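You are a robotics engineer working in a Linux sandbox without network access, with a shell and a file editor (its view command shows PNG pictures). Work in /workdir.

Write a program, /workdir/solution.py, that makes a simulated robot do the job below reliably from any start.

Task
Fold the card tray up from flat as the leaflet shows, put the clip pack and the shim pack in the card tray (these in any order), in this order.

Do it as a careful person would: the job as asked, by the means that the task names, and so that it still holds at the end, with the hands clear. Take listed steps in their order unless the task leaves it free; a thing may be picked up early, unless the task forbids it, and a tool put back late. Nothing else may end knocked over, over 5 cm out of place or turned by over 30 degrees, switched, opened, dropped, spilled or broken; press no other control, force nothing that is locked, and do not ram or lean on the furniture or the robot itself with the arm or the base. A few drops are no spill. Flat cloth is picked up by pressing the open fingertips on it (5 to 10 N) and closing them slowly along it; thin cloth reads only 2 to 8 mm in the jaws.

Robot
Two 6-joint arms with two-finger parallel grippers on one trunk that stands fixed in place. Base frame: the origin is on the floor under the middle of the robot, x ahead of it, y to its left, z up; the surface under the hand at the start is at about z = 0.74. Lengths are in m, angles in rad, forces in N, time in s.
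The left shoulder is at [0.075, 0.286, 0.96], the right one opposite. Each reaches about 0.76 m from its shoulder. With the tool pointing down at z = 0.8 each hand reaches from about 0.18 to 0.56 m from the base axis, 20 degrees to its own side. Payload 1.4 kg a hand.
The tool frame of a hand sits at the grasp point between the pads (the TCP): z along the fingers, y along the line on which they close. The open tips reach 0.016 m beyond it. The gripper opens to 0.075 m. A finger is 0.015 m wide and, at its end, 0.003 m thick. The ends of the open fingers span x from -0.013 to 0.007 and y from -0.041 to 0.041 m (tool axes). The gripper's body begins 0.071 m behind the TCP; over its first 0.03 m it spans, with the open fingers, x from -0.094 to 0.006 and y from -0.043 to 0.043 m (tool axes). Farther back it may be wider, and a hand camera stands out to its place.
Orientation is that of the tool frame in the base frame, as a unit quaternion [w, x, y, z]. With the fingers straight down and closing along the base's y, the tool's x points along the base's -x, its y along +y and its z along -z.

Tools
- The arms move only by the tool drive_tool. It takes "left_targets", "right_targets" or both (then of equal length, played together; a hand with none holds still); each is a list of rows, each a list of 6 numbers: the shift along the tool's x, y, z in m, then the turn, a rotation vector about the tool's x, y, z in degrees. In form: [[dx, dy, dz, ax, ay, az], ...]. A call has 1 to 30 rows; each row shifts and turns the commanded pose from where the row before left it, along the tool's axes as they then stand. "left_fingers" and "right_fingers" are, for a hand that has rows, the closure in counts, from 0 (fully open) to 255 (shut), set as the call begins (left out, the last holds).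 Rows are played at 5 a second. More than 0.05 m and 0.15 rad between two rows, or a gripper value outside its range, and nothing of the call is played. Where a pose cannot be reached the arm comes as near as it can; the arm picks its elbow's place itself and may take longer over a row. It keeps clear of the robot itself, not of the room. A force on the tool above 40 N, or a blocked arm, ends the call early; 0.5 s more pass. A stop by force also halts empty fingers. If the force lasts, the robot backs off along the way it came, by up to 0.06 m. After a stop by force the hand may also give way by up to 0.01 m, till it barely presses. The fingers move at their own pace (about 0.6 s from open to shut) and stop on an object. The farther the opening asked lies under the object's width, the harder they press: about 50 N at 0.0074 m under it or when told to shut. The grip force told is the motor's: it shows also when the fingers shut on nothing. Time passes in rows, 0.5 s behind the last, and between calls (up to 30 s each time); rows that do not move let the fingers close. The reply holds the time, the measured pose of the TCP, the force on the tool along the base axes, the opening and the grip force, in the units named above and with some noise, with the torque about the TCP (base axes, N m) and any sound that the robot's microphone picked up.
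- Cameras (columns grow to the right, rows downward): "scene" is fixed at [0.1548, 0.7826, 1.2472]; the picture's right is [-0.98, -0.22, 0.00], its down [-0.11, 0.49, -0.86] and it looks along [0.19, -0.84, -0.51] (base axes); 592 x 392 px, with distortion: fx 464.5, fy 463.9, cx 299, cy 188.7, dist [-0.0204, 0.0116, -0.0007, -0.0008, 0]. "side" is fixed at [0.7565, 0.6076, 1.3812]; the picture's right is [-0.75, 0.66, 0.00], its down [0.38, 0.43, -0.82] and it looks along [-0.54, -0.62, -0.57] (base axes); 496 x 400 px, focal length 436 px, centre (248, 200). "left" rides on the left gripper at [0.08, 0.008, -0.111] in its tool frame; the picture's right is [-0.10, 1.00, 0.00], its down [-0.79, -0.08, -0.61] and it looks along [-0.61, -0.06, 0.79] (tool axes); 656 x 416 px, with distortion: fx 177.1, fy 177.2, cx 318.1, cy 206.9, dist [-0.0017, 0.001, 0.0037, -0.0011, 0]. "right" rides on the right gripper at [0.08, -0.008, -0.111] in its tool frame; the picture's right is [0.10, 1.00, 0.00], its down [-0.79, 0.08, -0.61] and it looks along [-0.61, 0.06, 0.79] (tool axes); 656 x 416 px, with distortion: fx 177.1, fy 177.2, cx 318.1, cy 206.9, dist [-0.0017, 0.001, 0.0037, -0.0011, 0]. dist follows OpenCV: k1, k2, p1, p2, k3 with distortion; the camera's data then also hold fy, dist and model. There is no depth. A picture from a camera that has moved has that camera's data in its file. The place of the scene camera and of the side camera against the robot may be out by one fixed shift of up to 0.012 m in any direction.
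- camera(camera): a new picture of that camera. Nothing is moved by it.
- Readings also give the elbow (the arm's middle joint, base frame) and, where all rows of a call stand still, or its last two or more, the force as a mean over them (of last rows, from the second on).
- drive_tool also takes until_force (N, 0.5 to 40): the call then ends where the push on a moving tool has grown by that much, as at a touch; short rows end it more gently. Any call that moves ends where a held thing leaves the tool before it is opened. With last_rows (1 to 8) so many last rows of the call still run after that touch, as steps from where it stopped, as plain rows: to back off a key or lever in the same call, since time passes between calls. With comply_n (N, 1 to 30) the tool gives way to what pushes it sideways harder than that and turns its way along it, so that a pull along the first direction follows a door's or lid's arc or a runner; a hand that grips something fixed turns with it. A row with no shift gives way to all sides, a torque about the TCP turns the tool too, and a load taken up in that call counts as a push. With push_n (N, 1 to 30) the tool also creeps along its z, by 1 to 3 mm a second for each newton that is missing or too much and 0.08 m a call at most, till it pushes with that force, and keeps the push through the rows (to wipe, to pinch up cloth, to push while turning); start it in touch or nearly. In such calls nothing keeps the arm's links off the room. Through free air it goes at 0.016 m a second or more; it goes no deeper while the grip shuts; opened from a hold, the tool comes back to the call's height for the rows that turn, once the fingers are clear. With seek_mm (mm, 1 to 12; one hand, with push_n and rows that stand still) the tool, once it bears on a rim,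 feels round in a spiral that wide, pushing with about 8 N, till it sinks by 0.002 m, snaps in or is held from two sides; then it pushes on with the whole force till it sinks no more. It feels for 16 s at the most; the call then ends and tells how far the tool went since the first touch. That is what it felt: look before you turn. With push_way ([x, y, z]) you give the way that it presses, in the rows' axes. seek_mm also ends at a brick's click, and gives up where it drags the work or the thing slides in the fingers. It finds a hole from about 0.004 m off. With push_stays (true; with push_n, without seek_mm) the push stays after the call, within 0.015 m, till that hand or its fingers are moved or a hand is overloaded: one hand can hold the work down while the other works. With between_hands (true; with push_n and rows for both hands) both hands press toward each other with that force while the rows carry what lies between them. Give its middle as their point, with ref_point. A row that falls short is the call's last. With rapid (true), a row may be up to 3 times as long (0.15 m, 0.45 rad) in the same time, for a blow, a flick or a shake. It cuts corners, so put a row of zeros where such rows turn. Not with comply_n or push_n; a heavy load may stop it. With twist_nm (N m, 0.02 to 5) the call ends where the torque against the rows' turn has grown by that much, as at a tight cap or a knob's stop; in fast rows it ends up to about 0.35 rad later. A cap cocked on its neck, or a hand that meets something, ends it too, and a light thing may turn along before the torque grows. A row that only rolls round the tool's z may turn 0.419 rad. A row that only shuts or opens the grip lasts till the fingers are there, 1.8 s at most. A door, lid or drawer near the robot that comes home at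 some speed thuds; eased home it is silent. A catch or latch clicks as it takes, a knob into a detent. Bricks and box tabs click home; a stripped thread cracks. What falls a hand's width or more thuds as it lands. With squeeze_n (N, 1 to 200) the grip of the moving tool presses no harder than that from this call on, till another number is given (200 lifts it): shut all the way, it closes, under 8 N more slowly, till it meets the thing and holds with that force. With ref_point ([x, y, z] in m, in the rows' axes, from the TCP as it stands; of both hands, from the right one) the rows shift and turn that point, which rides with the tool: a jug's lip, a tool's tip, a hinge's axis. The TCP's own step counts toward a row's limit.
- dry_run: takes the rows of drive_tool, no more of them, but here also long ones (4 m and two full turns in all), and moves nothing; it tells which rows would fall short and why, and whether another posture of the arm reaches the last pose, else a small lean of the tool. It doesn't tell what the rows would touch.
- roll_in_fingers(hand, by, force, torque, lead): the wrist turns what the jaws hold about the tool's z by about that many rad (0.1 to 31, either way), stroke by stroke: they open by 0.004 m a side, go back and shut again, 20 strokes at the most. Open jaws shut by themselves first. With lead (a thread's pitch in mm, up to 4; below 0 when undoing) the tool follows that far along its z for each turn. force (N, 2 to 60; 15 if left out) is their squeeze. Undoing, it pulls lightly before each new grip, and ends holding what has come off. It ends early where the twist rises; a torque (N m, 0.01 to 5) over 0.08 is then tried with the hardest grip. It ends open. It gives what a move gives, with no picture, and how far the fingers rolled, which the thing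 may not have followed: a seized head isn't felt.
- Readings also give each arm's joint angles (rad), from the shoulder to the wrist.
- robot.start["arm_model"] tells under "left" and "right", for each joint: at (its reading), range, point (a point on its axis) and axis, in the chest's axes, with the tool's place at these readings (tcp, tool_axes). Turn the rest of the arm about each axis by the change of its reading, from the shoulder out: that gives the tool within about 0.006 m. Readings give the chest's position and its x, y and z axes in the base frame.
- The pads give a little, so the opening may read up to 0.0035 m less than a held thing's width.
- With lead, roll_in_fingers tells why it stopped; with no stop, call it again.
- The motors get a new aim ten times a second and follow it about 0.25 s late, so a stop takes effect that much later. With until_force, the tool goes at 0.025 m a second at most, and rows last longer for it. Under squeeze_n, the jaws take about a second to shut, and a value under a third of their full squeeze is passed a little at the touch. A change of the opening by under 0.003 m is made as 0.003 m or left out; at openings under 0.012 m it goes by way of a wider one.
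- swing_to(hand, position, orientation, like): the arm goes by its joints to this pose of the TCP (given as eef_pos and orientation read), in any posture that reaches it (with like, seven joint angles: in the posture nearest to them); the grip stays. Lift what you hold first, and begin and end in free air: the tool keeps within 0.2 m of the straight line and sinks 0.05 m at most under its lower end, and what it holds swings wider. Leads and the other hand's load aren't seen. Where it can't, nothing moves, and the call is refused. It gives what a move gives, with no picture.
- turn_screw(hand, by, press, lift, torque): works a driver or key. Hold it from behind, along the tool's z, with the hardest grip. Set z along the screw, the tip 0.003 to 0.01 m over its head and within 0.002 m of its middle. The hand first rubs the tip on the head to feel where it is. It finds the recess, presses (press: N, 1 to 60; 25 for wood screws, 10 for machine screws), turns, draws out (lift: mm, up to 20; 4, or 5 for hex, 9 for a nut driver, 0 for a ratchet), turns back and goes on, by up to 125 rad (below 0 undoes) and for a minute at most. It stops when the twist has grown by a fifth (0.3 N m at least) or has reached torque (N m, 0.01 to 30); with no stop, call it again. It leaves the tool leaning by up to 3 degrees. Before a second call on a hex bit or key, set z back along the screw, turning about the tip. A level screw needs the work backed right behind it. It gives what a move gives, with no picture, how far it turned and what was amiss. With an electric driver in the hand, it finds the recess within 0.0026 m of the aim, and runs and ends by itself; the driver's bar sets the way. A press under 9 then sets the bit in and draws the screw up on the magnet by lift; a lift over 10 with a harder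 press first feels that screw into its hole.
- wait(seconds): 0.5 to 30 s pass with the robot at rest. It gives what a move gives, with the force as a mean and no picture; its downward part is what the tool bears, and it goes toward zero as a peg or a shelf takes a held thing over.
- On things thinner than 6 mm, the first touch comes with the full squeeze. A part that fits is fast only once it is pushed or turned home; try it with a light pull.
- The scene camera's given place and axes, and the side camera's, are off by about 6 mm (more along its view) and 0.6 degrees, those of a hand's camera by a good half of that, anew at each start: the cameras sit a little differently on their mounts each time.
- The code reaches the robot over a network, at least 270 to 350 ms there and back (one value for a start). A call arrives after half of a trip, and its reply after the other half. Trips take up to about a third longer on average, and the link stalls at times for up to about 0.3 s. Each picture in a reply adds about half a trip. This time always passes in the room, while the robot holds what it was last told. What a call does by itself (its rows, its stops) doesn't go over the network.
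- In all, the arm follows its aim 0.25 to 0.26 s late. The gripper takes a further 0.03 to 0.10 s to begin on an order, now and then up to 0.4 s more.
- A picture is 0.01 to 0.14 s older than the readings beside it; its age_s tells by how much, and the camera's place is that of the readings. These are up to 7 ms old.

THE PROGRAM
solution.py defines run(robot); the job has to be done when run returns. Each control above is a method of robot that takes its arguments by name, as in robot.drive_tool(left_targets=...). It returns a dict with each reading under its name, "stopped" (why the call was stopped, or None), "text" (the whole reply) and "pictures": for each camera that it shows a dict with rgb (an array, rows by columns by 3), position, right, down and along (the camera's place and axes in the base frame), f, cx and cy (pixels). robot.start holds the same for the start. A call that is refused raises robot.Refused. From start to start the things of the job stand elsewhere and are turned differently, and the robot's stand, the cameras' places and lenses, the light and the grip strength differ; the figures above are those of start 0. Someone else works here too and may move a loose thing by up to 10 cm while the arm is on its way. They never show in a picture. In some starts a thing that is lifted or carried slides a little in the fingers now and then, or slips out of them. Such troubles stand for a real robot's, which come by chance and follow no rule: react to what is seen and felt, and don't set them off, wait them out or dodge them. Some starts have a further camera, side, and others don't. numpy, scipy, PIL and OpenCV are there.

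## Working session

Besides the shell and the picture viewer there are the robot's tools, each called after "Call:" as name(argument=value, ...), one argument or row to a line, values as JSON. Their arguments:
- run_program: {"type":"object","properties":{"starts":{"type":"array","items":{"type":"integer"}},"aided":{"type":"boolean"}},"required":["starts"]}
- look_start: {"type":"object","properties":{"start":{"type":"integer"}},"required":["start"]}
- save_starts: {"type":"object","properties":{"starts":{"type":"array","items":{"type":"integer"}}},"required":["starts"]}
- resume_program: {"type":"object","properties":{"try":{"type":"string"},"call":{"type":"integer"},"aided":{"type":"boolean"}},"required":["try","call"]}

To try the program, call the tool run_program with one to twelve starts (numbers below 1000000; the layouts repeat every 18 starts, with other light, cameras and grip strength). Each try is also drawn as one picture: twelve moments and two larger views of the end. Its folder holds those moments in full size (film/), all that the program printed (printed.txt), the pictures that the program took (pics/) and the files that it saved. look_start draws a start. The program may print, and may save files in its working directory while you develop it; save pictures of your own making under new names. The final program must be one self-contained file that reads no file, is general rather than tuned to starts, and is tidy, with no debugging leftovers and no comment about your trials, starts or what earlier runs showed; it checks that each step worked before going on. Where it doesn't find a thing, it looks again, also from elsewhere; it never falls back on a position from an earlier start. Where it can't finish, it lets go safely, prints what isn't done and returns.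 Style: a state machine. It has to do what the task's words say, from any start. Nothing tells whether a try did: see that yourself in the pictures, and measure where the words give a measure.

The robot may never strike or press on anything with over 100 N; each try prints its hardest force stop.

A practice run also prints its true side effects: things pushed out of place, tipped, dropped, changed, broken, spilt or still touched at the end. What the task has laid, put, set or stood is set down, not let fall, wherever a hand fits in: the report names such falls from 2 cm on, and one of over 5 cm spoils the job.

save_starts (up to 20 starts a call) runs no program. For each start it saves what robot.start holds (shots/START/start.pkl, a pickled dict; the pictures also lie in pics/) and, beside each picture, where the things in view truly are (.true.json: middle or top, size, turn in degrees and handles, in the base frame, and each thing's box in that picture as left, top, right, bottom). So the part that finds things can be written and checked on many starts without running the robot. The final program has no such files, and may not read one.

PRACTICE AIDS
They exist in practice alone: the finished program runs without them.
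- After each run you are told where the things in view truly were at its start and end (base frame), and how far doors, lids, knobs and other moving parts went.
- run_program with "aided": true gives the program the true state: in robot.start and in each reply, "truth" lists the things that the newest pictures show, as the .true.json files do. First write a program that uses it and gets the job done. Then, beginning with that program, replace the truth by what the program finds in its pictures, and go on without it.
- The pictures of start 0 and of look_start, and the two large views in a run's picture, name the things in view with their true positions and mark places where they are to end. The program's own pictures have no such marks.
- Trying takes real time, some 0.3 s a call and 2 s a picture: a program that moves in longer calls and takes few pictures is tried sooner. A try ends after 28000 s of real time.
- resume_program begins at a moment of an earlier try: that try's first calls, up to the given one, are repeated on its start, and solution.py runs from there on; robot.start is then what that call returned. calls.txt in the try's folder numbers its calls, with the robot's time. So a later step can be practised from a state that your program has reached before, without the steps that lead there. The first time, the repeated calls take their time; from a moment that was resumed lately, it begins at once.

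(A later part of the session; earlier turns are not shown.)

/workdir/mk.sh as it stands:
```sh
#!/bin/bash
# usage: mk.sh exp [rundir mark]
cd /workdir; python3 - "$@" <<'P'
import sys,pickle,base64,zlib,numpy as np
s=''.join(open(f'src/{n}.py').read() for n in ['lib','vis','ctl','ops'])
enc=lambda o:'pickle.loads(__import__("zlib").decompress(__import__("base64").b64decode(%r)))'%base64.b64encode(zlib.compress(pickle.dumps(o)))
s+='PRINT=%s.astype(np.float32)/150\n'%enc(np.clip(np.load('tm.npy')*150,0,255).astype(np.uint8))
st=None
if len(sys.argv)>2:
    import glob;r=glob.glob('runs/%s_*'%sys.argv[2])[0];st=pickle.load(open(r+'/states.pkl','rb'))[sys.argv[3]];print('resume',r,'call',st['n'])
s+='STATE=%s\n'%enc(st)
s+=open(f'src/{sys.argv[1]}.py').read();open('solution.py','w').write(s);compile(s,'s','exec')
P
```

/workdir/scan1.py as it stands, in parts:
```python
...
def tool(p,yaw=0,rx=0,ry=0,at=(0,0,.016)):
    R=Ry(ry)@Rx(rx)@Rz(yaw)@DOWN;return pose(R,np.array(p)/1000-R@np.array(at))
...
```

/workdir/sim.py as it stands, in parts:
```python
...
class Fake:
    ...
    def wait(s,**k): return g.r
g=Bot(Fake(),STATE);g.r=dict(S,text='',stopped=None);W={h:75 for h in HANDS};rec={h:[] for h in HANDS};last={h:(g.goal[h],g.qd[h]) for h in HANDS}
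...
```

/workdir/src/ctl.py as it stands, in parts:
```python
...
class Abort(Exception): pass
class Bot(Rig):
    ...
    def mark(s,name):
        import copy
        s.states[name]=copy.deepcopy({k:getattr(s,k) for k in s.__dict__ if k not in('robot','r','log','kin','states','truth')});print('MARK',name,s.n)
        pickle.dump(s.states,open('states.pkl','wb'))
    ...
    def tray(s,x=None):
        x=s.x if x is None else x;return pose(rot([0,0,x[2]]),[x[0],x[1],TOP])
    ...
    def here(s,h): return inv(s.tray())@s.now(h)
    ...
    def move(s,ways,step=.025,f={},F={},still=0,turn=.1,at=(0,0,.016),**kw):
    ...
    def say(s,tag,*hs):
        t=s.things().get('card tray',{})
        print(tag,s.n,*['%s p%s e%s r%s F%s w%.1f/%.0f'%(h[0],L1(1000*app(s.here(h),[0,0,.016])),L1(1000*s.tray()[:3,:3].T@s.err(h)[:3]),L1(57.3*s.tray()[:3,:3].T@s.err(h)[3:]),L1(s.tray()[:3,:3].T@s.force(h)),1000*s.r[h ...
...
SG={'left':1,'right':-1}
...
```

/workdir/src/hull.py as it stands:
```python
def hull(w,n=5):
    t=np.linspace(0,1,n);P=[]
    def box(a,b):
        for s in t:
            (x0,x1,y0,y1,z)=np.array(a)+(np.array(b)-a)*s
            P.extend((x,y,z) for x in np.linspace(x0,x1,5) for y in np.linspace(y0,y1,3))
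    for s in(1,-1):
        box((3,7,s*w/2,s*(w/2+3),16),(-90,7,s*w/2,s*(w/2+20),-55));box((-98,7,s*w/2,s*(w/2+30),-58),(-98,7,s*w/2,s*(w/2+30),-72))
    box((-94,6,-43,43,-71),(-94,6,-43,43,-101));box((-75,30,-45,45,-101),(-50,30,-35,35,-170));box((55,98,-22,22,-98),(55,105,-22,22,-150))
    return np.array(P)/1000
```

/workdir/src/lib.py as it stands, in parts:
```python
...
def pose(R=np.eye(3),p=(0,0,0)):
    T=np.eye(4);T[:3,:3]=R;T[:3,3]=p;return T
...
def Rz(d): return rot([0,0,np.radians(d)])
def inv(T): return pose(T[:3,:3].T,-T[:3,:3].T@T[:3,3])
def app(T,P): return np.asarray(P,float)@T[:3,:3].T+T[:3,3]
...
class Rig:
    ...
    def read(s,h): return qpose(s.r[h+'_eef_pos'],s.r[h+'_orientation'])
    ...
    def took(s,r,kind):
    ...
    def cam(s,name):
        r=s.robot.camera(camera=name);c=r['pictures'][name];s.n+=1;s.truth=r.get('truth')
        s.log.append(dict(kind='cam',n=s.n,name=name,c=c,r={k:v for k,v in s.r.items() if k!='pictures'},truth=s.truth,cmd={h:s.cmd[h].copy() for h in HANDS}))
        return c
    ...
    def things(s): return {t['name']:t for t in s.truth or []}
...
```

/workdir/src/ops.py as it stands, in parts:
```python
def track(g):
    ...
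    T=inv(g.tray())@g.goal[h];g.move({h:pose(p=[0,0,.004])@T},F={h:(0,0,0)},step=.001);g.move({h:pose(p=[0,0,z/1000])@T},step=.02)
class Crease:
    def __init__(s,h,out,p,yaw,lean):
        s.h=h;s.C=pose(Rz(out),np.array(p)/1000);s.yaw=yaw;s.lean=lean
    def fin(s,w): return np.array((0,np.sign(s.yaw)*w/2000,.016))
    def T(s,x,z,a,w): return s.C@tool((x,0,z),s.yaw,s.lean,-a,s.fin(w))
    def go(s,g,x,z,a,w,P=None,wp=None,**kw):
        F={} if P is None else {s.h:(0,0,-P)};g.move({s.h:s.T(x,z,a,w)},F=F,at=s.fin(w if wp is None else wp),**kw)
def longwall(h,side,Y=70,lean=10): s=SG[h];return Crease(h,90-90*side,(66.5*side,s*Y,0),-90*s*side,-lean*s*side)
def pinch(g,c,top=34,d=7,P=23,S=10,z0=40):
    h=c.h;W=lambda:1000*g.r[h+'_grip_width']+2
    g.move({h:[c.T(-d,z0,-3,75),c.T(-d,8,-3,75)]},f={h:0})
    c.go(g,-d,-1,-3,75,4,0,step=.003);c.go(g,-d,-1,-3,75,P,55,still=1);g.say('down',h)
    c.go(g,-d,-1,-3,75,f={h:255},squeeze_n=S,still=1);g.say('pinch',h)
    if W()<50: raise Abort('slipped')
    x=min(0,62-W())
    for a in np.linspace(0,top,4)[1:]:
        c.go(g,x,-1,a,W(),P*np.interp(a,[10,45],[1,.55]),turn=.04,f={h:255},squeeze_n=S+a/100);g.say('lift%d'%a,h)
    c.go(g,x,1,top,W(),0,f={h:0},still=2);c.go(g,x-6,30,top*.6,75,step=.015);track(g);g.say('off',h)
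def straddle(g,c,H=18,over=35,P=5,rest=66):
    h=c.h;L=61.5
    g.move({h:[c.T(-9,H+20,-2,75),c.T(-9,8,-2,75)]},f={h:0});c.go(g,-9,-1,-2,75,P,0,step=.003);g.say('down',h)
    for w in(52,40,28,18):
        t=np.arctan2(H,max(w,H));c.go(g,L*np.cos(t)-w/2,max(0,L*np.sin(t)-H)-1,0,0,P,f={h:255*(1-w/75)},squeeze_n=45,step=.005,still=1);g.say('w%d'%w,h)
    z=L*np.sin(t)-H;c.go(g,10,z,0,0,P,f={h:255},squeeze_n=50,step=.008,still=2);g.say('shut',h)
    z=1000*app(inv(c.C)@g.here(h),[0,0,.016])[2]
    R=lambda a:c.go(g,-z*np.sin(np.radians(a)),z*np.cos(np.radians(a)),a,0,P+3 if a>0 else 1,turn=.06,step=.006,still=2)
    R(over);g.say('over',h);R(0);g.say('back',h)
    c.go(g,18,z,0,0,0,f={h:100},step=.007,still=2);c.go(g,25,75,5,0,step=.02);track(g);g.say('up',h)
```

```bash
cd /workdir && python3 - <<'E'
s=open('src/ops.py').read();a=s.index('class Crease')
s=s[:a]+'''class Crease:
    def __init__(s,h,out,p,yaw,lean):
        s.h=h;s.C=pose(Rz(out),np.array(p)/1000);s.yaw=yaw;s.lean=lean
    def fin(s,w): return np.array((.004,np.sign(s.yaw)*w/2000,.016))
    def T(s,x,z,a,w): return s.C@tool((x,0,z),s.yaw,np.interp(a,[0,42],s.lean),-a,s.fin(w))
    def go(s,g,x,z,a,w,P=None,wp=None,**kw):
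        F={} if P is None else {s.h:(0,0,-P)};g.move({s.h:s.T(x,z,a,w)},F=F,at=s.fin(w if wp is None else wp),**kw)
    def tip(s,g,w): return 1000*app(inv(s.C)@g.here(s.h),s.fin(w))[[0,2]]
def longwall(h,side,Y=70,lean=None):
    s=SG[h];return Crease(h,90-90*side,(66.5*side,s*Y,0),-90*s*side,-s*side*np.array(lean or((10,0) if side>0 else(10,30))))
def pinch(g,c,top=42,d=7,P=24,S=18,z0=40,wait=6):
    h=c.h;W=lambda:1000*g.r[h+'_grip_width']+2
    g.move({h:[c.T(-d,z0,-3,75),c.T(-d,8,-3,75)]},f={h:0})
    c.go(g,-d,-1,-3,75,4,0,step=.003);c.go(g,-d,-1,-3,75,P,30,still=1)
    c.go(g,-d,-1,-3,75,f={h:255},squeeze_n=S,still=1);g.say('pinch',h)
    if W()<50: raise Abort('slipped')
    x=min(0,62-W())
    for a in np.linspace(0,top,4)[1:]:
        c.go(g,x,-1,a,W(),np.interp(a,[15,42],[P,15]),turn=.04,f={h:255},squeeze_n=np.interp(a,[10,42],[S,14]));g.say('lift%d'%a,h)
        if W()<30: raise Abort('slipped')
    if wait: g.took(g.robot.wait(seconds=wait),'wait')
    c.go(g,x,1,top,W(),0,f={h:0},still=2);c.go(g,x-6,30,top*.6,75,step=.015);track(g);g.say('off',h)
def straddle(g,c,rest,over=35,P=6):
    h=c.h;L=61.5;H=L*np.sin(np.radians(rest));W=lambda:1000*g.r[h+'_grip_width'];w0=L*np.cos(np.radians(rest))
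    x=w0/2-37.5;g.move({h:[c.T(x,H+15,-2,75),c.T(x,8,-2,75)]},f={h:0});c.go(g,x,-1,-2,75,P,0,step=.003)
    for w in np.linspace(w0,0,5)[:-1]:
        t=max(np.radians(rest),np.arctan2(H,max(w,H*.7)));z=L*np.sin(t)-H
        c.go(g,L*np.cos(t)-w/2 if w>H*.7 else z/np.tan(t)+w/2,z-1,0,0,P,f={h:255*(1-w/75)},squeeze_n=50,step=.005,still=1);g.say('w%d'%w,h)
    c.go(g,5,z,0,0,P,f={h:255},squeeze_n=50,step=.006,still=2);g.say('shut',h)
    x,z=c.tip(g,W());t=np.radians(np.arange(20,91.));t=t[np.argmin(abs((L*np.sin(t)-z)/np.tan(t)-max(W()-2.4,0)))];x0=z/np.tan(t);print('theta',np.degrees(t))
    R=lambda a:c.go(g,x0*np.cos(a)-z*np.sin(a),x0*np.sin(a)+z*np.cos(a),np.degrees(a),W(),P+3 if a>0 else 1,turn=.06,step=.006,still=2,f={h:255},squeeze_n=50+a)
    R(0.001);R(np.radians(over));g.say('over',h);R(0);g.say('back',h)
    c.go(g,18,z,0,0,0,f={h:60},step=.007,still=2);c.go(g,25,75,5,0,step=.02);track(g);g.say('up',h)
def angle(g,side):
    t=[t for n,t in g.things().items() if n in('card tray front wall','card tray back wall') and side*app(inv(g.tray()),t['centre'])[0]>0]
    return t[0]['now']
'''
open('src/ops.py','w').write(s)
E
cat > src/e9.py <<'E'
def job(g):
    g.move({'right':tool((0,-250,100),20)});track(g)
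    for side in(-1,1):
        pinch(g,longwall('left',side),z0=40 if side<0 else 80);g.mark('p%d'%side)
        for k in range(2):
            r=angle(g,side) if g.truth else 20+20*k
            if r<58: straddle(g,longwall('left',side,65,(20,10) if side>0 else(15,30)),r)
        g.mark('w%d'%side)
E
./mk.sh e9 014 cal; python3 sim.py
```

```text
resume runs/014_start6 call 30Traceback (most recent call last):
  File "/workdir/sim.py", line 38, in <module>
    job(g);print('done',g.n)
    ~~~^^^
  File "<string>", line 363, in job
  File "<string>", line 337, in pinch
Abort: slipped
```

Call:
resume_program(
  try="runs/014_start6",
  call=30,
  aided=true,
)

```text
start 6: the program ran to its end; ended at 119 s after 23 calls; force stops 0; side effects: none; picture: runs/032_start6/film.png
truly, at the start (base frame, m): card tray middle [0.438, -0.08, 0.741], turned -90.0 degrees; clip pack middle [0.43, 0.351, 0.753], turned -19.0 degrees; card tray inside top [0.442, -0.08, 0.743], turned -90.0 degrees; shim pack middle [0.593, -0.368, 0.751], turned -32.0 degrees; card tray right front ear middle [0.34, -0.214, 0.741], turned to 0.0 degrees (shut 90.0, open 0.0); card tray front wall middle [0.34, -0.079, 0.741], turned to 0.0 degrees (shut 90.0, open 0.0); card tray right outer wall middle [0.437, -0.22, 0.741], turned to 0.0 degrees (shut 90.0, open 0.0); card tray right wall top middle [0.437, -0.255, 0.741], turned to 0.0 degrees (shut 90.0, open 0.0); card tray right inner wall middle [0.437, -0.289, 0.741], turned to 0.0 degrees (shut 90.0, open 0.0); card tray left front ear middle [0.342, 0.056, 0.741], turned to 0.0 degrees (shut 90.0, open 0.0); card tray right back ear middle [0.534, -0.215, 0.741], turned to 0.0 degrees (shut 90.0, open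 0.0); card tray back wall middle [0.536, -0.08, 0.741], turned to 0.0 degrees (shut 90.0, open 0.0); card tray left outer wall middle [0.439, 0.06, 0.741], turned to 0.0 degrees (shut 90.0, open 0.0); card tray left wall top middle [0.439, 0.095, 0.741], turned to 0.0 degrees (shut 90.0, open 0.0); card tray left inner wall middle [0.439, 0.129, 0.741], turned to 0.0 degrees (shut 90.0, open 0.0); card tray left back ear middle [0.535, 0.054, 0.741], turned to 0.0 degrees (shut 90.0, open 0.0)
truly, at the end (base frame, m): card tray middle [0.405, -0.039, 0.741], turned -90.0 degrees; clip pack middle [0.43, 0.351, 0.753], turned -19.0 degrees; card tray inside top [0.409, -0.039, 0.743], turned -90.0 degrees; shim pack middle [0.593, -0.368, 0.751], turned -32.0 degrees; card tray left front ear middle [0.325, 0.096, 0.768], turned to -1.4 degrees (shut 90.0, open 0.0); card tray front wall middle [0.325, -0.039, 0.77], turned to 64.4 degrees (shut 90.0, open 0.0); card tray right inner wall middle [0.404, -0.248, 0.742], turned to -0.0 degrees (shut 90.0, open 0.0); card tray right wall top middle [0.404, -0.214, 0.742], turned to 0.0 degrees (shut 90.0, open 0.0); card tray left outer wall middle [0.405, 0.101, 0.742], turned to 0.0 degrees (shut 90.0, open 0.0); card tray right outer wall middle [0.404, -0.179, 0.742], turned to 0.4 degrees (shut 90.0, open 0.0); card tray right front ear middle [0.325, -0.174, 0.769], turned to 0.0 degrees (shut 90.0, open 0.0); card tray left wall top middle [0.405, 0.136, 0.742], turned to 0.1 degrees (shut 90.0, open 0.0); card tray right back ear middle [0.501, -0.174, 0.742], turned to 1.1 degrees (shut 90.0, open 0.0); card tray left inner wall middle [0.405, 0.17, 0.742], turned to 0.1 degrees (shut 90.0, open 0.0); card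 tray left back ear middle [0.502, 0.096, 0.742], turned to 1.1 degrees (shut 90.0, open 0.0); card tray back wall middle [0.503, -0.039, 0.742], turned to 0.3 degrees (shut 90.0, open 0.0)
truly, parts that move: card tray right front ear turns from 90 (shut) to 0 (open) degrees: 0 at the start, 0 to 0 on the way, 0 at the end; card tray front wall turns from 90 (shut) to 0 (open) degrees: 0 at the start, 0 to 123.2 on the way, 64.4 at the end; card tray right outer wall turns from 90 (shut) to 0 (open) degrees: 0 at the start, 0 to 1.2 on the way, 0.4 at the end; card tray right wall top turns from 90 (shut) to 0 (open) degrees: 0 at the start, 0 to 0.1 on the way, 0 at the end; card tray right inner wall turns from 90 (shut) to 0 (open) degrees: 0 at the start, 0 to 0 on the way, -0 at the end; card tray left front ear turns from 90 (shut) to 0 (open) degrees: 0 at the start, -5.4 to 0 on the way, -1.4 at the end; card tray right back ear turns from 90 (shut) to 0 (open) degrees: 0 at the start, 0 to 1.1 on the way, 1.1 at the end; card tray back wall turns from 90 (shut) to 0 (open) degrees: 0 at the start, 0 to 0.3 on the way, 0.3 at the end
pinch 35 l p(-104.6 76.5 -8.1) e(-7.3 9.8 -5.7) r(2.4 0.9 -0.2) F(-3.4 1.1 26.8) w63.5/17 |  (401, -26, 742, -90, 0)
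lift14 36 l p(-99.0 71.7 4.2) e(-4.4 4.8 -3.6) r(2.4 -0.0 -1.6) F(-2.7 -0.3 25.0) w61.0/14 | f=16 (401, -26, 742, -90, 0)
lift28 37 l p(-93.7 72.6 11.8) e(-3.5 5.6 -3.1) r(2.3 -0.2 -1.4) F(-2.8 -0.1 20.6) w58.9/14 | f=30 (401, -26, 742, -90, 0)
lift42 38 l p(-87.1 73.2 17.6) e(-2.6 5.9 -2.9) r(2.3 -0.3 -1.8) F(-4.8 1.8 16.3) w58.9/14 | f=45 (401, -26, 741, -90, 0)
off 41 l p(-87.9 68.2 48.0) e(-0.5 1.1 0.5) r(-0.5 0.9 0.4) F(5.2 -1.4 -0.4) w74.9/0 | f=21 (403, -27, 741, -90, 0)
MARK p-1 41
w57 44 l p(-97.8 67.6 -2.9) e(-2.7 6.0 -2.8) r(1.7 -0.4 -0.5) F(-2.7 2.8 6.1) w59.2/0 | f=21 (401, -27, 742, -89, 0)
w42 45 l p(-98.1 67.1 4.1) e(1.4 5.6 -1.8) r(1.2 -0.0 0.1) F(2.7 -2.6 2.9) w44.0/6 | f=28 (404, -27, 742, -89, 0)
w28 46 l p(-97.6 65.5 13.8) e(2.9 4.2 -1.7) r(0.7 -0.5 0.1) F(1.4 -0.5 -0.2) w30.1/7 | f=38 (406, -27, 742, -88, 0)
STOP 47 stopped in row 4 (left hand): the held thing left the tool; the commanded pose is now the measured one
w14 47 l p(-88.2 63.7 29.3) e(0.0 0.0 0.0) r(0.0 0.0 0.0) F(-0.8 0.7 0.8) w15.4/7 | f=56 (407, -27, 742, -88, 0)
shut 48 l p(-67.8 59.9 38.0) e(3.4 -1.4 9.0) r(0.3 -1.3 0.4) F(-4.2 4.2 12.2) w2.1/59 | f=88 (405, -31, 741, -88, 0)
theta 90.0
over 50 l p(-36.3 64.1 32.3) e(8.3 2.3 0.4) r(1.6 -2.4 -0.2) F(-2.9 0.6 12.0) w2.1/59 | LO=4 LbE=4 LfE=-5 f=123 (412, -26, 749, -85, 4)
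back 51 l p(-66.0 54.1 42.7) e(1.6 -6.3 4.4) r(-2.8 0.4 0.3) F(3.9 -1.5 1.9) w2.1/59 | LO=1 LbE=1 LfE=-1 RO=1 RbE=1 f=90 (401, -39, 744, -89, 1)
up 53 l p(-89.2 69.3 76.7) e(4.0 -3.4 0.5) r(-0.3 -1.3 -0.5) F(-0.7 -0.7 -1.2) w57.8/0 | LbE=1 LfE=-1 RbE=1 f=64 (405, -39, 741, -90, 0)
MARK w-1 53
ABORT UNREACH left 0.0076 [ 0.57  1.14  0.63  1.3   1.4  -1.06]
MARK end 53
```

```bash
cd /workdir && sed -i 's/kw.get(.squeeze_n.,200)>15/kw.get("squeeze_n",200)>25/' sim.py && sed -i 's/\[c.T(-d,z0,-3,75),c.T(-d,8,-3,75)\]/[c.T(-d,z0,8,75),c.T(-d,20,-3,75),c.T(-d,8,-3,75)]/' src/ops.py && cat >> src/ops.py <<'E'
def ear(g,h,end,side,yaw=0,lean=12,z=25,top=125,wall=64):
    s=SG[h];t=np.radians(wall);rw=(z+15)/np.sin(t)
    def P(a,r=42,off=0):
        a=np.radians(a);n=r*np.sin(a)-off*np.cos(a);u=105+r*np.cos(a)+off*np.sin(a)
        return tool((side*(66.5+rw*np.cos(t)*np.cos(a).clip(0)-n),end*u,z),-s*yaw,-s*lean)
    o=P(0,42,32);g.move({h:[pose(p=[0,0,.06])@o,o]},f={h:255},squeeze_n=20)
    for a in np.linspace(0,top,5)[1:]: g.move({h:[P(a-15,42,8),P(a,42,8)]},step=.01,still=1);g.say('ear%d'%a,h)
    g.move({h:[P(90,42,12),pose(p=[0,0,.06])@P(70,42,15)]},step=.015);g.say('up',h)
E
cat > src/e9.py <<'E'
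def job(g):
    side=1
    pinch(g,longwall('left',side),z0=80);g.mark('p%d'%side)
    for k in range(2):
        r=angle(g,side) if g.truth else 20+40*k
        if r<58: straddle(g,longwall('left',side,65,(17,17)),r)
    g.mark('w%d'%side);g.cam('side');g.cam('left')
E
./mk.sh e9 032 w-1; python3 sim.py
```

```text
resume runs/032_start6 call 53
theta 90.0
done 74
```

Call:
resume_program(
  try="runs/032_start6",
  call=53,
  aided=true,
)

```text
start 6: the program ran to its end; ended at 139 s after 7 calls; force stops 0; side effects: ct tray is still touched; ct tray back is still touched; picture: runs/033_start6/film.png
truly, at the start (base frame, m): card tray middle [0.438, -0.08, 0.741], turned -90.0 degrees; clip pack middle [0.43, 0.351, 0.753], turned -19.0 degrees; card tray inside top [0.442, -0.08, 0.743], turned -90.0 degrees; shim pack middle [0.593, -0.368, 0.751], turned -32.0 degrees; card tray right front ear middle [0.34, -0.214, 0.741], turned to 0.0 degrees (shut 90.0, open 0.0); card tray front wall middle [0.34, -0.079, 0.741], turned to 0.0 degrees (shut 90.0, open 0.0); card tray right outer wall middle [0.437, -0.22, 0.741], turned to 0.0 degrees (shut 90.0, open 0.0); card tray right wall top middle [0.437, -0.255, 0.741], turned to 0.0 degrees (shut 90.0, open 0.0); card tray right inner wall middle [0.437, -0.289, 0.741], turned to 0.0 degrees (shut 90.0, open 0.0); card tray left front ear middle [0.342, 0.056, 0.741], turned to 0.0 degrees (shut 90.0, open 0.0); card tray right back ear middle [0.534, -0.215, 0.741], turned to 0.0 degrees (shut 90.0, open 0.0); card tray back wall middle [0.536, -0.08, 0.741], turned to 0.0 degrees (shut 90.0, open 0.0); card tray left outer wall middle [0.439, 0.06, 0.741], turned to 0.0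 degrees (shut 90.0, open 0.0); card tray left wall top middle [0.439, 0.095, 0.741], turned to 0.0 degrees (shut 90.0, open 0.0); card tray left inner wall middle [0.439, 0.129, 0.741], turned to 0.0 degrees (shut 90.0, open 0.0); card tray left back ear middle [0.535, 0.054, 0.741], turned to 0.0 degrees (shut 90.0, open 0.0)
truly, at the end (base frame, m): card tray middle [0.404, -0.037, 0.742], turned -90.0 degrees; clip pack middle [0.43, 0.351, 0.753], turned -19.0 degrees; card tray inside top [0.408, -0.037, 0.743], turned -90.0 degrees; shim pack middle [0.593, -0.368, 0.751], turned -32.0 degrees; card tray left back ear middle [0.5, 0.098, 0.746], turned to 1.1 degrees (shut 90.0, open 0.0); card tray back wall middle [0.502, -0.036, 0.745], turned to 7.2 degrees (shut 90.0, open 0.0); card tray left outer wall middle [0.403, 0.103, 0.742], turned to 0.0 degrees (shut 90.0, open 0.0); card tray right inner wall middle [0.406, -0.246, 0.742], turned to 0.0 degrees (shut 90.0, open 0.0); card tray left wall top middle [0.403, 0.138, 0.742], turned to 0.1 degrees (shut 90.0, open 0.0); card tray right wall top middle [0.406, -0.212, 0.742], turned to 0.1 degrees (shut 90.0, open 0.0); card tray left inner wall middle [0.403, 0.172, 0.742], turned to 0.1 degrees (shut 90.0, open 0.0); card tray left front ear middle [0.323, 0.097, 0.768], turned to -1.3 degrees (shut 90.0, open 0.0); card tray front wall middle [0.324, -0.038, 0.77], turned to 64.0 degrees (shut 90.0, open 0.0); card tray right outer wall middle [0.405, -0.177, 0.742], turned to 0.3 degrees (shut 90.0, open 0.0); card tray right front ear middle [0.326, -0.173, 0.769], turned to 0.0 degrees (shut 90.0, open 0.0); card tray right back ear middle [0.502, -0.171, 0.746], turned to 1.0 degrees (shut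 90.0, open 0.0)
truly, parts that move: card tray right front ear turns from 90 (shut) to 0 (open) degrees: 0 at the start, 0 to 0 on the way, 0 at the end; card tray front wall turns from 90 (shut) to 0 (open) degrees: 0 at the start, 0 to 123.2 on the way, 64 at the end; card tray right outer wall turns from 90 (shut) to 0 (open) degrees: 0 at the start, 0 to 1.2 on the way, 0.3 at the end; card tray right wall top turns from 90 (shut) to 0 (open) degrees: 0 at the start, 0 to 0.1 on the way, 0.1 at the end; card tray right inner wall turns from 90 (shut) to 0 (open) degrees: 0 at the start, 0 to 0 on the way, 0 at the end; card tray left front ear turns from 90 (shut) to 0 (open) degrees: 0 at the start, -5.4 to 0 on the way, -1.3 at the end; card tray right back ear turns from 90 (shut) to 0 (open) degrees: 0 at the start, 0 to 1.1 on the way, 1 at the end; card tray back wall turns from 90 (shut) to 0 (open) degrees: 0 at the start, 0 to 18.1 on the way, 7.2 at the end
pinch 57 l p(97.9 61.1 -6.1) e(0.8 -4.9 -3.8) r(-0.1 -0.7 -1.0) F(1.5 -1.1 20.7) w64.6/16 | LbE=1 LfE=-1 RbE=1 f=64 (408, -39, 742, -90, 0)
lift14 58 l p(95.7 65.0 2.2) e(1.8 -0.6 -5.3) r(-1.3 0.7 -0.6) F(3.9 -1.7 20.0) w64.0/11 | LbE=1 LfE=-1 RbE=1 b=18 f=64 (408, -39, 741, -90, 0)
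lift28 59 l p(89.8 64.5 5.8) e(-0.8 -1.0 -8.8) r(-1.9 1.3 -0.1) F(2.6 -2.6 14.3) w48.6/0 | LbE=1 LfE=-1 RbE=1 b=7 f=64 (407, -39, 742, -90, 0)
lift42 60 l p(67.5 67.1 -7.2) e(-12.3 1.6 -22.4) r(-1.7 4.4 -0.4) F(2.9 -1.0 6.9) w0.0/4 | LbE=1 LfE=-1 RbE=1 b=7 f=64 (404, -37, 742, -90, 0)
ABORT slipped
MARK end 60
```

```bash
cd /workdir && python3 - <<'E'
s=open('src/ops.py').read();a=s.index("    if W()<50: raise Abort('slipped')");b=s.index('def straddle')
s=s[:a]+'''    x=min(0,62-W());a=0
    for b in np.linspace(0,top,4)[1:]:
        if W()<54: break
        a=b;c.go(g,x,-1,a,W(),np.interp(a,[15,42],[P,17]),turn=.04,f={h:255},squeeze_n=S+a/100);g.say('lift%d'%a,h)
    ok=W()>50
    if wait and ok: g.took(g.robot.wait(seconds=wait),'wait')
    c.go(g,x,1,a,W(),0,f={h:0},still=2);c.go(g,x-6,30,max(8,a*.6),75,step=.015);track(g);g.say('off',h)
    return ok
'''+s[b:]
open('src/ops.py','w').write(s)
E
cat > src/e9.py <<'E'
def job(g):
    side=1;h='left'
    g.move({h:inv(g.tray())@g.goal[h]},F={h:(0,0,0)},f={h:0},still=2);g.move({h:pose(p=[0,0,.03])@inv(g.tray())@g.goal[h]});track(g)
    for k in range(3):
        if pinch(g,longwall('left',side),z0=40): break
    g.mark('p%d'%side)
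    for k in range(2):
        r=angle(g,side) if g.truth else 20+40*k
        if r<58: straddle(g,longwall('left',side,65,(17,17)),r)
    g.mark('w%d'%side);g.cam('side');g.cam('left')
E
./mk.sh e9 033 end; python3 sim.py
```

```text
resume runs/033_start6 call 60
theta 90.0
done 83
```

Call:
resume_program(
  try="runs/033_start6",
  call=60,
  aided=true,
)

```text
start 6: the program ran to its end; ended at 198 s after 26 calls; force stops 0; side effects: none; picture: runs/034_start6/film.png
truly, at the start (base frame, m): card tray middle [0.438, -0.08, 0.741], turned -90.0 degrees; clip pack middle [0.43, 0.351, 0.753], turned -19.0 degrees; card tray inside top [0.442, -0.08, 0.743], turned -90.0 degrees; shim pack middle [0.593, -0.368, 0.751], turned -32.0 degrees; card tray right front ear middle [0.34, -0.214, 0.741], turned to 0.0 degrees (shut 90.0, open 0.0); card tray front wall middle [0.34, -0.079, 0.741], turned to 0.0 degrees (shut 90.0, open 0.0); card tray right outer wall middle [0.437, -0.22, 0.741], turned to 0.0 degrees (shut 90.0, open 0.0); card tray right wall top middle [0.437, -0.255, 0.741], turned to 0.0 degrees (shut 90.0, open 0.0); card tray right inner wall middle [0.437, -0.289, 0.741], turned to 0.0 degrees (shut 90.0, open 0.0); card tray left front ear middle [0.342, 0.056, 0.741], turned to 0.0 degrees (shut 90.0, open 0.0); card tray right back ear middle [0.534, -0.215, 0.741], turned to 0.0 degrees (shut 90.0, open 0.0); card tray back wall middle [0.536, -0.08, 0.741], turned to 0.0 degrees (shut 90.0, open 0.0); card tray left outer wall middle [0.439, 0.06, 0.741], turned to 0.0 degrees (shut 90.0, open 0.0); card tray left wall top middle [0.439, 0.095, 0.741], turned to 0.0 degrees (shut 90.0, open 0.0); card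 tray left inner wall middle [0.439, 0.129, 0.741], turned to 0.0 degrees (shut 90.0, open 0.0); card tray left back ear middle [0.535, 0.054, 0.741], turned to 0.0 degrees (shut 90.0, open 0.0)
truly, at the end (base frame, m): card tray middle [0.381, -0.048, 0.742], turned -82.0 degrees; clip pack middle [0.43, 0.351, 0.753], turned -19.0 degrees; card tray inside top [0.385, -0.047, 0.743], turned -82.0 degrees; shim pack middle [0.593, -0.368, 0.751], turned -32.0 degrees; card tray left back ear middle [0.44, 0.097, 0.769], turned to 0.8 degrees (shut 90.0, open 0.0); card tray back wall middle [0.46, -0.037, 0.77], turned to 64.8 degrees (shut 90.0, open 0.0); card tray right inner wall middle [0.41, -0.255, 0.742], turned to -0.0 degrees (shut 90.0, open 0.0); card tray right wall top middle [0.405, -0.221, 0.742], turned to 0.0 degrees (shut 90.0, open 0.0); card tray left outer wall middle [0.361, 0.091, 0.742], turned to -0.0 degrees (shut 90.0, open 0.0); card tray right outer wall middle [0.4, -0.187, 0.742], turned to 0.0 degrees (shut 90.0, open 0.0); card tray right front ear middle [0.32, -0.193, 0.768], turned to 0.0 degrees (shut 90.0, open 0.0); card tray right back ear middle [0.478, -0.17, 0.769], turned to 0.9 degrees (shut 90.0, open 0.0); card tray left wall top middle [0.356, 0.125, 0.742], turned to 0.1 degrees (shut 90.0, open 0.0); card tray left inner wall middle [0.351, 0.159, 0.742], turned to 0.1 degrees (shut 90.0, open 0.0); card tray left front ear middle [0.282, 0.074, 0.768], turned to -1.2 degrees (shut 90.0, open 0.0); card tray front wall middle [0.301, -0.059, 0.77], turned to 63.1 degrees (shut 90.0, open 0.0)
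truly, parts that move: card tray right front ear turns from 90 (shut) to 0 (open) degrees: 0 at the start, 0 to 0 on the way, 0 at the end; card tray front wall turns from 90 (shut) to 0 (open) degrees: 0 at the start, 0 to 64.4 on the way, 63.1 at the end; card tray right outer wall turns from 90 (shut) to 0 (open) degrees: 0 at the start, 0 to 0.4 on the way, 0 at the end; card tray right wall top turns from 90 (shut) to 0 (open) degrees: 0 at the start, 0 to 0.1 on the way, 0 at the end; card tray right inner wall turns from 90 (shut) to 0 (open) degrees: 0 at the start, 0 to 0 on the way, -0 at the end; card tray left front ear turns from 90 (shut) to 0 (open) degrees: 0 at the start, -1.4 to 0 on the way, -1.2 at the end; card tray right back ear turns from 90 (shut) to 0 (open) degrees: 0 at the start, 0 to 1.1 on the way, 0.9 at the end; card tray back wall turns from 90 (shut) to 0 (open) degrees: 0 at the start, 0 to 124.4 on the way, 64.8 at the end
pinch 66 l p(94.6 64.0 -6.8) e(-2.5 -2.3 -4.4) r(0.8 -0.7 -1.1) F(-1.3 0.0 25.8) w69.1/16 | LbE=1 LfE=-1 RbE=1 b=7 f=64 (395, -40, 742, -87, 0)
lift14 67 l p(94.7 67.6 3.8) e(3.0 1.9 -4.3) r(-1.2 0.3 -0.2) F(1.9 0.3 18.4) w65.0/11 | LbE=1 LfE=-1 RbE=1 b=26 f=64 (395, -40, 741, -87, 0)
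lift28 68 l p(94.0 67.8 8.9) e(7.2 2.2 -6.0) r(-1.7 0.2 -0.3) F(6.5 -0.9 15.0) w58.9/18 | LbE=1 LfE=-1 RbE=1 b=39 f=64 (395, -40, 741, -87, 0)
lift42 69 l p(84.0 68.2 13.8) e(4.2 2.6 -5.4) r(-2.1 1.2 0.3) F(4.8 -1.5 13.4) w57.3/17 | LbE=1 LfE=-1 RbE=1 b=52 f=64 (390, -42, 741, -85, 0)
off 72 l p(100.3 59.7 44.1) e(0.7 -2.8 -2.2) r(0.3 -1.2 -0.3) F(-3.6 3.3 0.5) w74.9/0 | LbE=1 LfE=-1 RbE=1 b=27 f=64 (384, -43, 741, -83, 0)
MARK p1 72
w54 75 l p(94.2 62.6 -0.4) e(0.4 1.6 -0.6) r(-0.4 0.5 0.6) F(6.4 -3.4 5.8) w54.7/1 | LbE=1 LfE=-1 RbE=1 b=28 f=64 (380, -45, 742, -83, 0)
w41 76 l p(89.4 64.9 6.4) e(-7.2 3.6 -0.3) r(0.7 1.1 0.5) F(-5.6 5.4 1.9) w41.0/1 | LbE=1 LfE=-1 RbE=1 b=36 f=64 (377, -43, 741, -83, 0)
STOP 77 stopped in row 3 (left hand): the held thing left the tool; the commanded pose is now the measured one
w27 77 l p(90.1 63.9 17.1) e(0.0 0.0 0.0) r(0.0 0.0 0.0) F(1.2 -1.4 2.1) w26.6/4 | LbE=1 LfE=-1 RbE=1 b=48 f=64 (378, -43, 742, -83, 0)
STOP 78 stopped in row 3 (left hand): the held thing left the tool; the commanded pose is now the measured one
w13 78 l p(78.4 64.2 27.0) e(0.0 0.0 0.0) r(0.0 0.0 0.0) F(0.4 -1.6 0.6) w14.6/6 | LbE=1 LfE=-1 RbE=1 b=63 f=63 (374, -43, 741, -83, 0)
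shut 79 l p(69.1 65.2 31.7) e(-2.1 4.1 8.1) r(-0.2 1.1 0.9) F(4.0 -2.4 9.1) w2.1/59 | LbE=1 LfE=-1 RbE=1 b=88 f=63 (381, -42, 741, -82, 0)
theta 90.0
over 81 l p(42.3 65.3 20.3) e(-6.6 4.0 -6.0) r(1.0 1.2 -0.8) F(2.3 -3.0 6.7) w1.9/59 | LbE=1 LfE=-1 RbE=1 b=124 f=63 (379, -41, 742, -83, 0)
back 82 l p(65.7 58.8 32.0) e(-1.8 -2.4 0.3) r(0.1 -0.4 -0.6) F(-4.7 3.8 1.9) w1.9/59 | LbE=1 LfE=-1 RbE=1 b=91 f=63 (384, -48, 741, -83, 0)
up 84 l p(96.7 68.1 71.5) e(-0.0 5.0 -4.6) r(0.5 0.5 -0.0) F(3.4 -1.9 -1.0) w57.8/0 | LbE=1 LfE=-1 RbE=1 b=65 f=63 (381, -48, 742, -82, 0)
MARK w1 84
MARK end 86
```

```bash
cd /workdir && ls && cat mk.sh && cat src/lib.py
```

```text
__pycache__
an1.py
an2.py
an3.py
an4.py
an5.py
an6.py
an7.py
an8.py
dump.py
mk.sh
mont.py
pics
rect0.py
rect1.py
res2.pkl
runs
scan1.py
shots
sim.py
solution.py
src
start0
summ.py
tm.npy
top.py
txt.py
v
#!/bin/bash
# usage: mk.sh exp [rundir mark]
cd /workdir; python3 - "$@" <<'P'
import sys,pickle,base64,zlib,numpy as np
s=''.join(open(f'src/{n}.py').read() for n in ['lib','vis','ctl','ops'])
enc=lambda o:'pickle.loads(__import__("zlib").decompress(__import__("base64").b64decode(%r)))'%base64.b64encode(zlib.compress(pickle.dumps(o)))
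s+='PRINT=%s.astype(np.float32)/150\n'%enc(np.clip(np.load('tm.npy')*150,0,255).astype(np.uint8))
st=None
if len(sys.argv)>2:
    import glob;r=glob.glob('runs/%s_*'%sys.argv[2])[0];st=pickle.load(open(r+'/states.pkl','rb'))[sys.argv[3]];print('resume',r,'call',st['n'])
s+='STATE=%s\n'%enc(st)
s+=open(f'src/{sys.argv[1]}.py').read();open('solution.py','w').write(s);compile(s,'s','exec')
P
import numpy as np, cv2, pickle, time
from scipy.spatial.transform import Rotation as Ro
from scipy.optimize import least_squares
np.set_printoptions(precision=4, suppress=True, linewidth=200)
HANDS=('left','right')
def pose(R=np.eye(3),p=(0,0,0)):
    T=np.eye(4);T[:3,:3]=R;T[:3,3]=p;return T
def rot(v): return Ro.from_rotvec(v).as_matrix()
def logr(R): return Ro.from_matrix(R).as_rotvec()
def Rx(d): return rot([np.radians(d),0,0])
def Ry(d): return rot([0,np.radians(d),0])
def Rz(d): return rot([0,0,np.radians(d)])
def inv(T): return pose(T[:3,:3].T,-T[:3,:3].T@T[:3,3])
def app(T,P): return np.asarray(P,float)@T[:3,:3].T+T[:3,3]
def qpose(p,q): return pose(Ro.from_quat([q[1],q[2],q[3],q[0]]).as_matrix(),p)
def quat(T):
    x,y,z,w=Ro.from_matrix(T[:3,:3]).as_quat();return [float(w),float(x),float(y),float(z)]
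def ortho(R):
    u,s,v=np.linalg.svd(R);return u@v
DOWN=np.diag([-1.,1,-1])
def blend(A,B,s): return pose(A[:3,:3]@rot(s*logr(A[:3,:3].T@B[:3,:3])),A[:3,3]+s*(B[:3,3]-A[:3,3]))
J6=[0,1,3,4,5,6]
class Kin:
    def __init__(s,m,chest):
        s.at=np.array(m['at'])[J6];s.rng=np.array(m['range'])[J6]
        s.pt=np.array(m['point'])[J6]+chest;a=np.array(m['axis'])[J6];s.ax=a/np.linalg.norm(a,axis=1)[:,None]
        s.T0=pose(ortho(np.array(m['tool_axes']).T),np.array(m['tcp'])+chest)
        s.K=[np.cross(np.eye(3),a) for a in s.ax]
    def chain(s,q):
        T=np.eye(4);A=np.zeros((6,3));P=np.zeros((6,3));E=np.eye(4)
        for i in range(6):
            A[i]=T[:3,:3]@s.ax[i];P[i]=T[:3,:3]@s.pt[i]+T[:3,3]
            d=q[i]-s.at[i];R=np.eye(3)+np.sin(d)*s.K[i]+(1-np.cos(d))*s.K[i]@s.K[i]
            E[:3,:3]=R;E[:3,3]=s.pt[i]-R@s.pt[i];T=T@E
        return T@s.T0,A,P
    def fk(s,q): return s.chain(q)[0]
    def jac(s,q):
        T,A,P=s.chain(q);return T,np.vstack([np.cross(A,T[:3,3]-P).T,A.T])
    def ik(s,G,q,margin=0.0,n=60):
        q=np.array(q,float)
        for _ in range(n):
            T,J=s.jac(q);e=np.r_[G[:3,3]-T[:3,3],logr(G[:3,:3]@T[:3,:3].T)]
            w=np.array([1,1,1,.2,.2,.2]);e=e*w;J=J*w[:,None]
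            if np.linalg.norm(e)<2e-5: break
            dq=np.linalg.solve(J.T@J+1e-5*np.eye(6),J.T@e);dq*=min(1,.4/np.abs(dq).max())
            q=np.clip(q+dq,s.rng[:,0]+margin,s.rng[:,1]-margin)
        return q,np.linalg.norm(e)
def campose(c): return pose(ortho(np.array([c['right'],c['down'],c['along']]).T),c['position'])
def project(c,Q):
    z=np.maximum(Q[...,2],1e-3);x=Q[...,0]/z;y=Q[...,1]/z;k1,k2,p1,p2,k3=c.get('dist',np.zeros(5));r=np.minimum(x*x+y*y,9)
    s=1+r*(k1+r*(k2+r*k3))
    return np.stack([c['f']*(x*s+2*p1*x*y+p2*(r+2*x*x))+c['cx'],c.get('fy',c['f'])*(y*s+p1*(r+2*y*y)+2*p2*x*y)+c['cy']],-1)
class Rig:
    def __init__(s,robot,model=None):
        s.robot=robot;s.r=robot.start;s.log=[];s.n=0
        s.model=model or robot.start['arm_model']
        s.kin={h:Kin(s.model[h],np.array([0,0,.96])) for h in HANDS}
        s.cmd={h:s.read(h) for h in HANDS};s.truth=robot.start.get('truth')
    def read(s,h): return qpose(s.r[h+'_eef_pos'],s.r[h+'_orientation'])
    def q(s,h): return np.array(s.r[h+'_joint angles'])[J6]
    def force(s,h): return np.array(s.r.get(h+'_mean force',s.r[h+'_ft_force']))
    def took(s,r,kind):
        s.r=r;s.n+=1;s.truth=r.get('truth')
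        s.log.append(dict(kind=kind,n=s.n,r={k:v for k,v in r.items() if k!='pictures'},cmd={h:s.cmd[h].copy() for h in HANDS}))
        if r['stopped']: print('STOP',s.n,r['stopped'])
        for l in r['text'].split('\n'):
            if not l.startswith(('t:','left_','right_','chest')) and 'joints allow' not in l and l.strip() and not (r['stopped'] and r['stopped'] in l): print('  !',s.n,l[:200])
        for h in HANDS:
            if r['stopped'] or h+' hand out of reach' in r['text']: s.lost(h)
        return r
    def lost(s,h): s.cmd[h]=s.read(h)
    def swing(s,h,T):
        r=s.robot.swing_to(hand=h,position=[float(x) for x in T[:3,3]],orientation=quat(T));s.cmd[h]=T.copy();return s.took(r,'swing')
    def cam(s,name):
        r=s.robot.camera(camera=name);c=r['pictures'][name];s.n+=1;s.truth=r.get('truth')
        s.log.append(dict(kind='cam',n=s.n,name=name,c=c,r={k:v for k,v in s.r.items() if k!='pictures'},truth=s.truth,cmd={h:s.cmd[h].copy() for h in HANDS}))
        return c
    def play(s,paths,fingers={},**kw):
        n=max(len(p) for p in paths.values())
        for i in range(0,n,30):
            a={}
            for h,p in paths.items():
                rows=[]
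                for k in range(i,min(n,i+30)):
                    T=p[min(k,len(p)-1)];D=inv(s.cmd[h])@T
                    rows.append([float(x) for x in np.r_[D[:3,3],np.degrees(logr(D[:3,:3]))]]);s.cmd[h]=T.copy()
                a[h+'_targets']=rows
                if h in fingers and i==0: a[h+'_fingers']=int(fingers[h])
            r=s.took(s.robot.drive_tool(**a,**kw),'drive')
            if r['stopped'] or 'out of reach' in r['text']: break
        return r
    def line(s,A,ways,step=.03,turn=.12):
        out=[]
        for B in ways:
            n=int(np.ceil(max(np.linalg.norm(B[:3,3]-A[:3,3])/step,np.linalg.norm(logr(A[:3,:3].T@B[:3,:3]))/turn,1e-6)))
            out+=[blend(A,B,(k+1)/n) for k in range(n)];A=B
        return out
    def go(s,h,ways,step=.03,f=None,still=0,**kw):
        if isinstance(ways,np.ndarray): ways=[ways]
        p=s.line(s.cmd[h],ways,step);return s.play({h:p+[p[-1]]*still},{} if f is None else {h:f},**kw)
    def save(s): pickle.dump(dict(log=s.log,model=s.model,start={k:v for k,v in s.robot.start.items()}),open('log.pkl','wb'))
    def things(s): return {t['name']:t for t in s.truth or []}
    def angles(s):
        sh={'right':'R','left':'L','front':'f','back':'b','ear':'E','outer':'O','inner':'I','wall':'','top':'T'}
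        return ' '.join(sorted(''.join(sh[w] for w in n.split()[2:])+'=%.0f'%t['now'] for n,t in s.things().items() if 'now' in t and abs(t['now'])>0.4))
```

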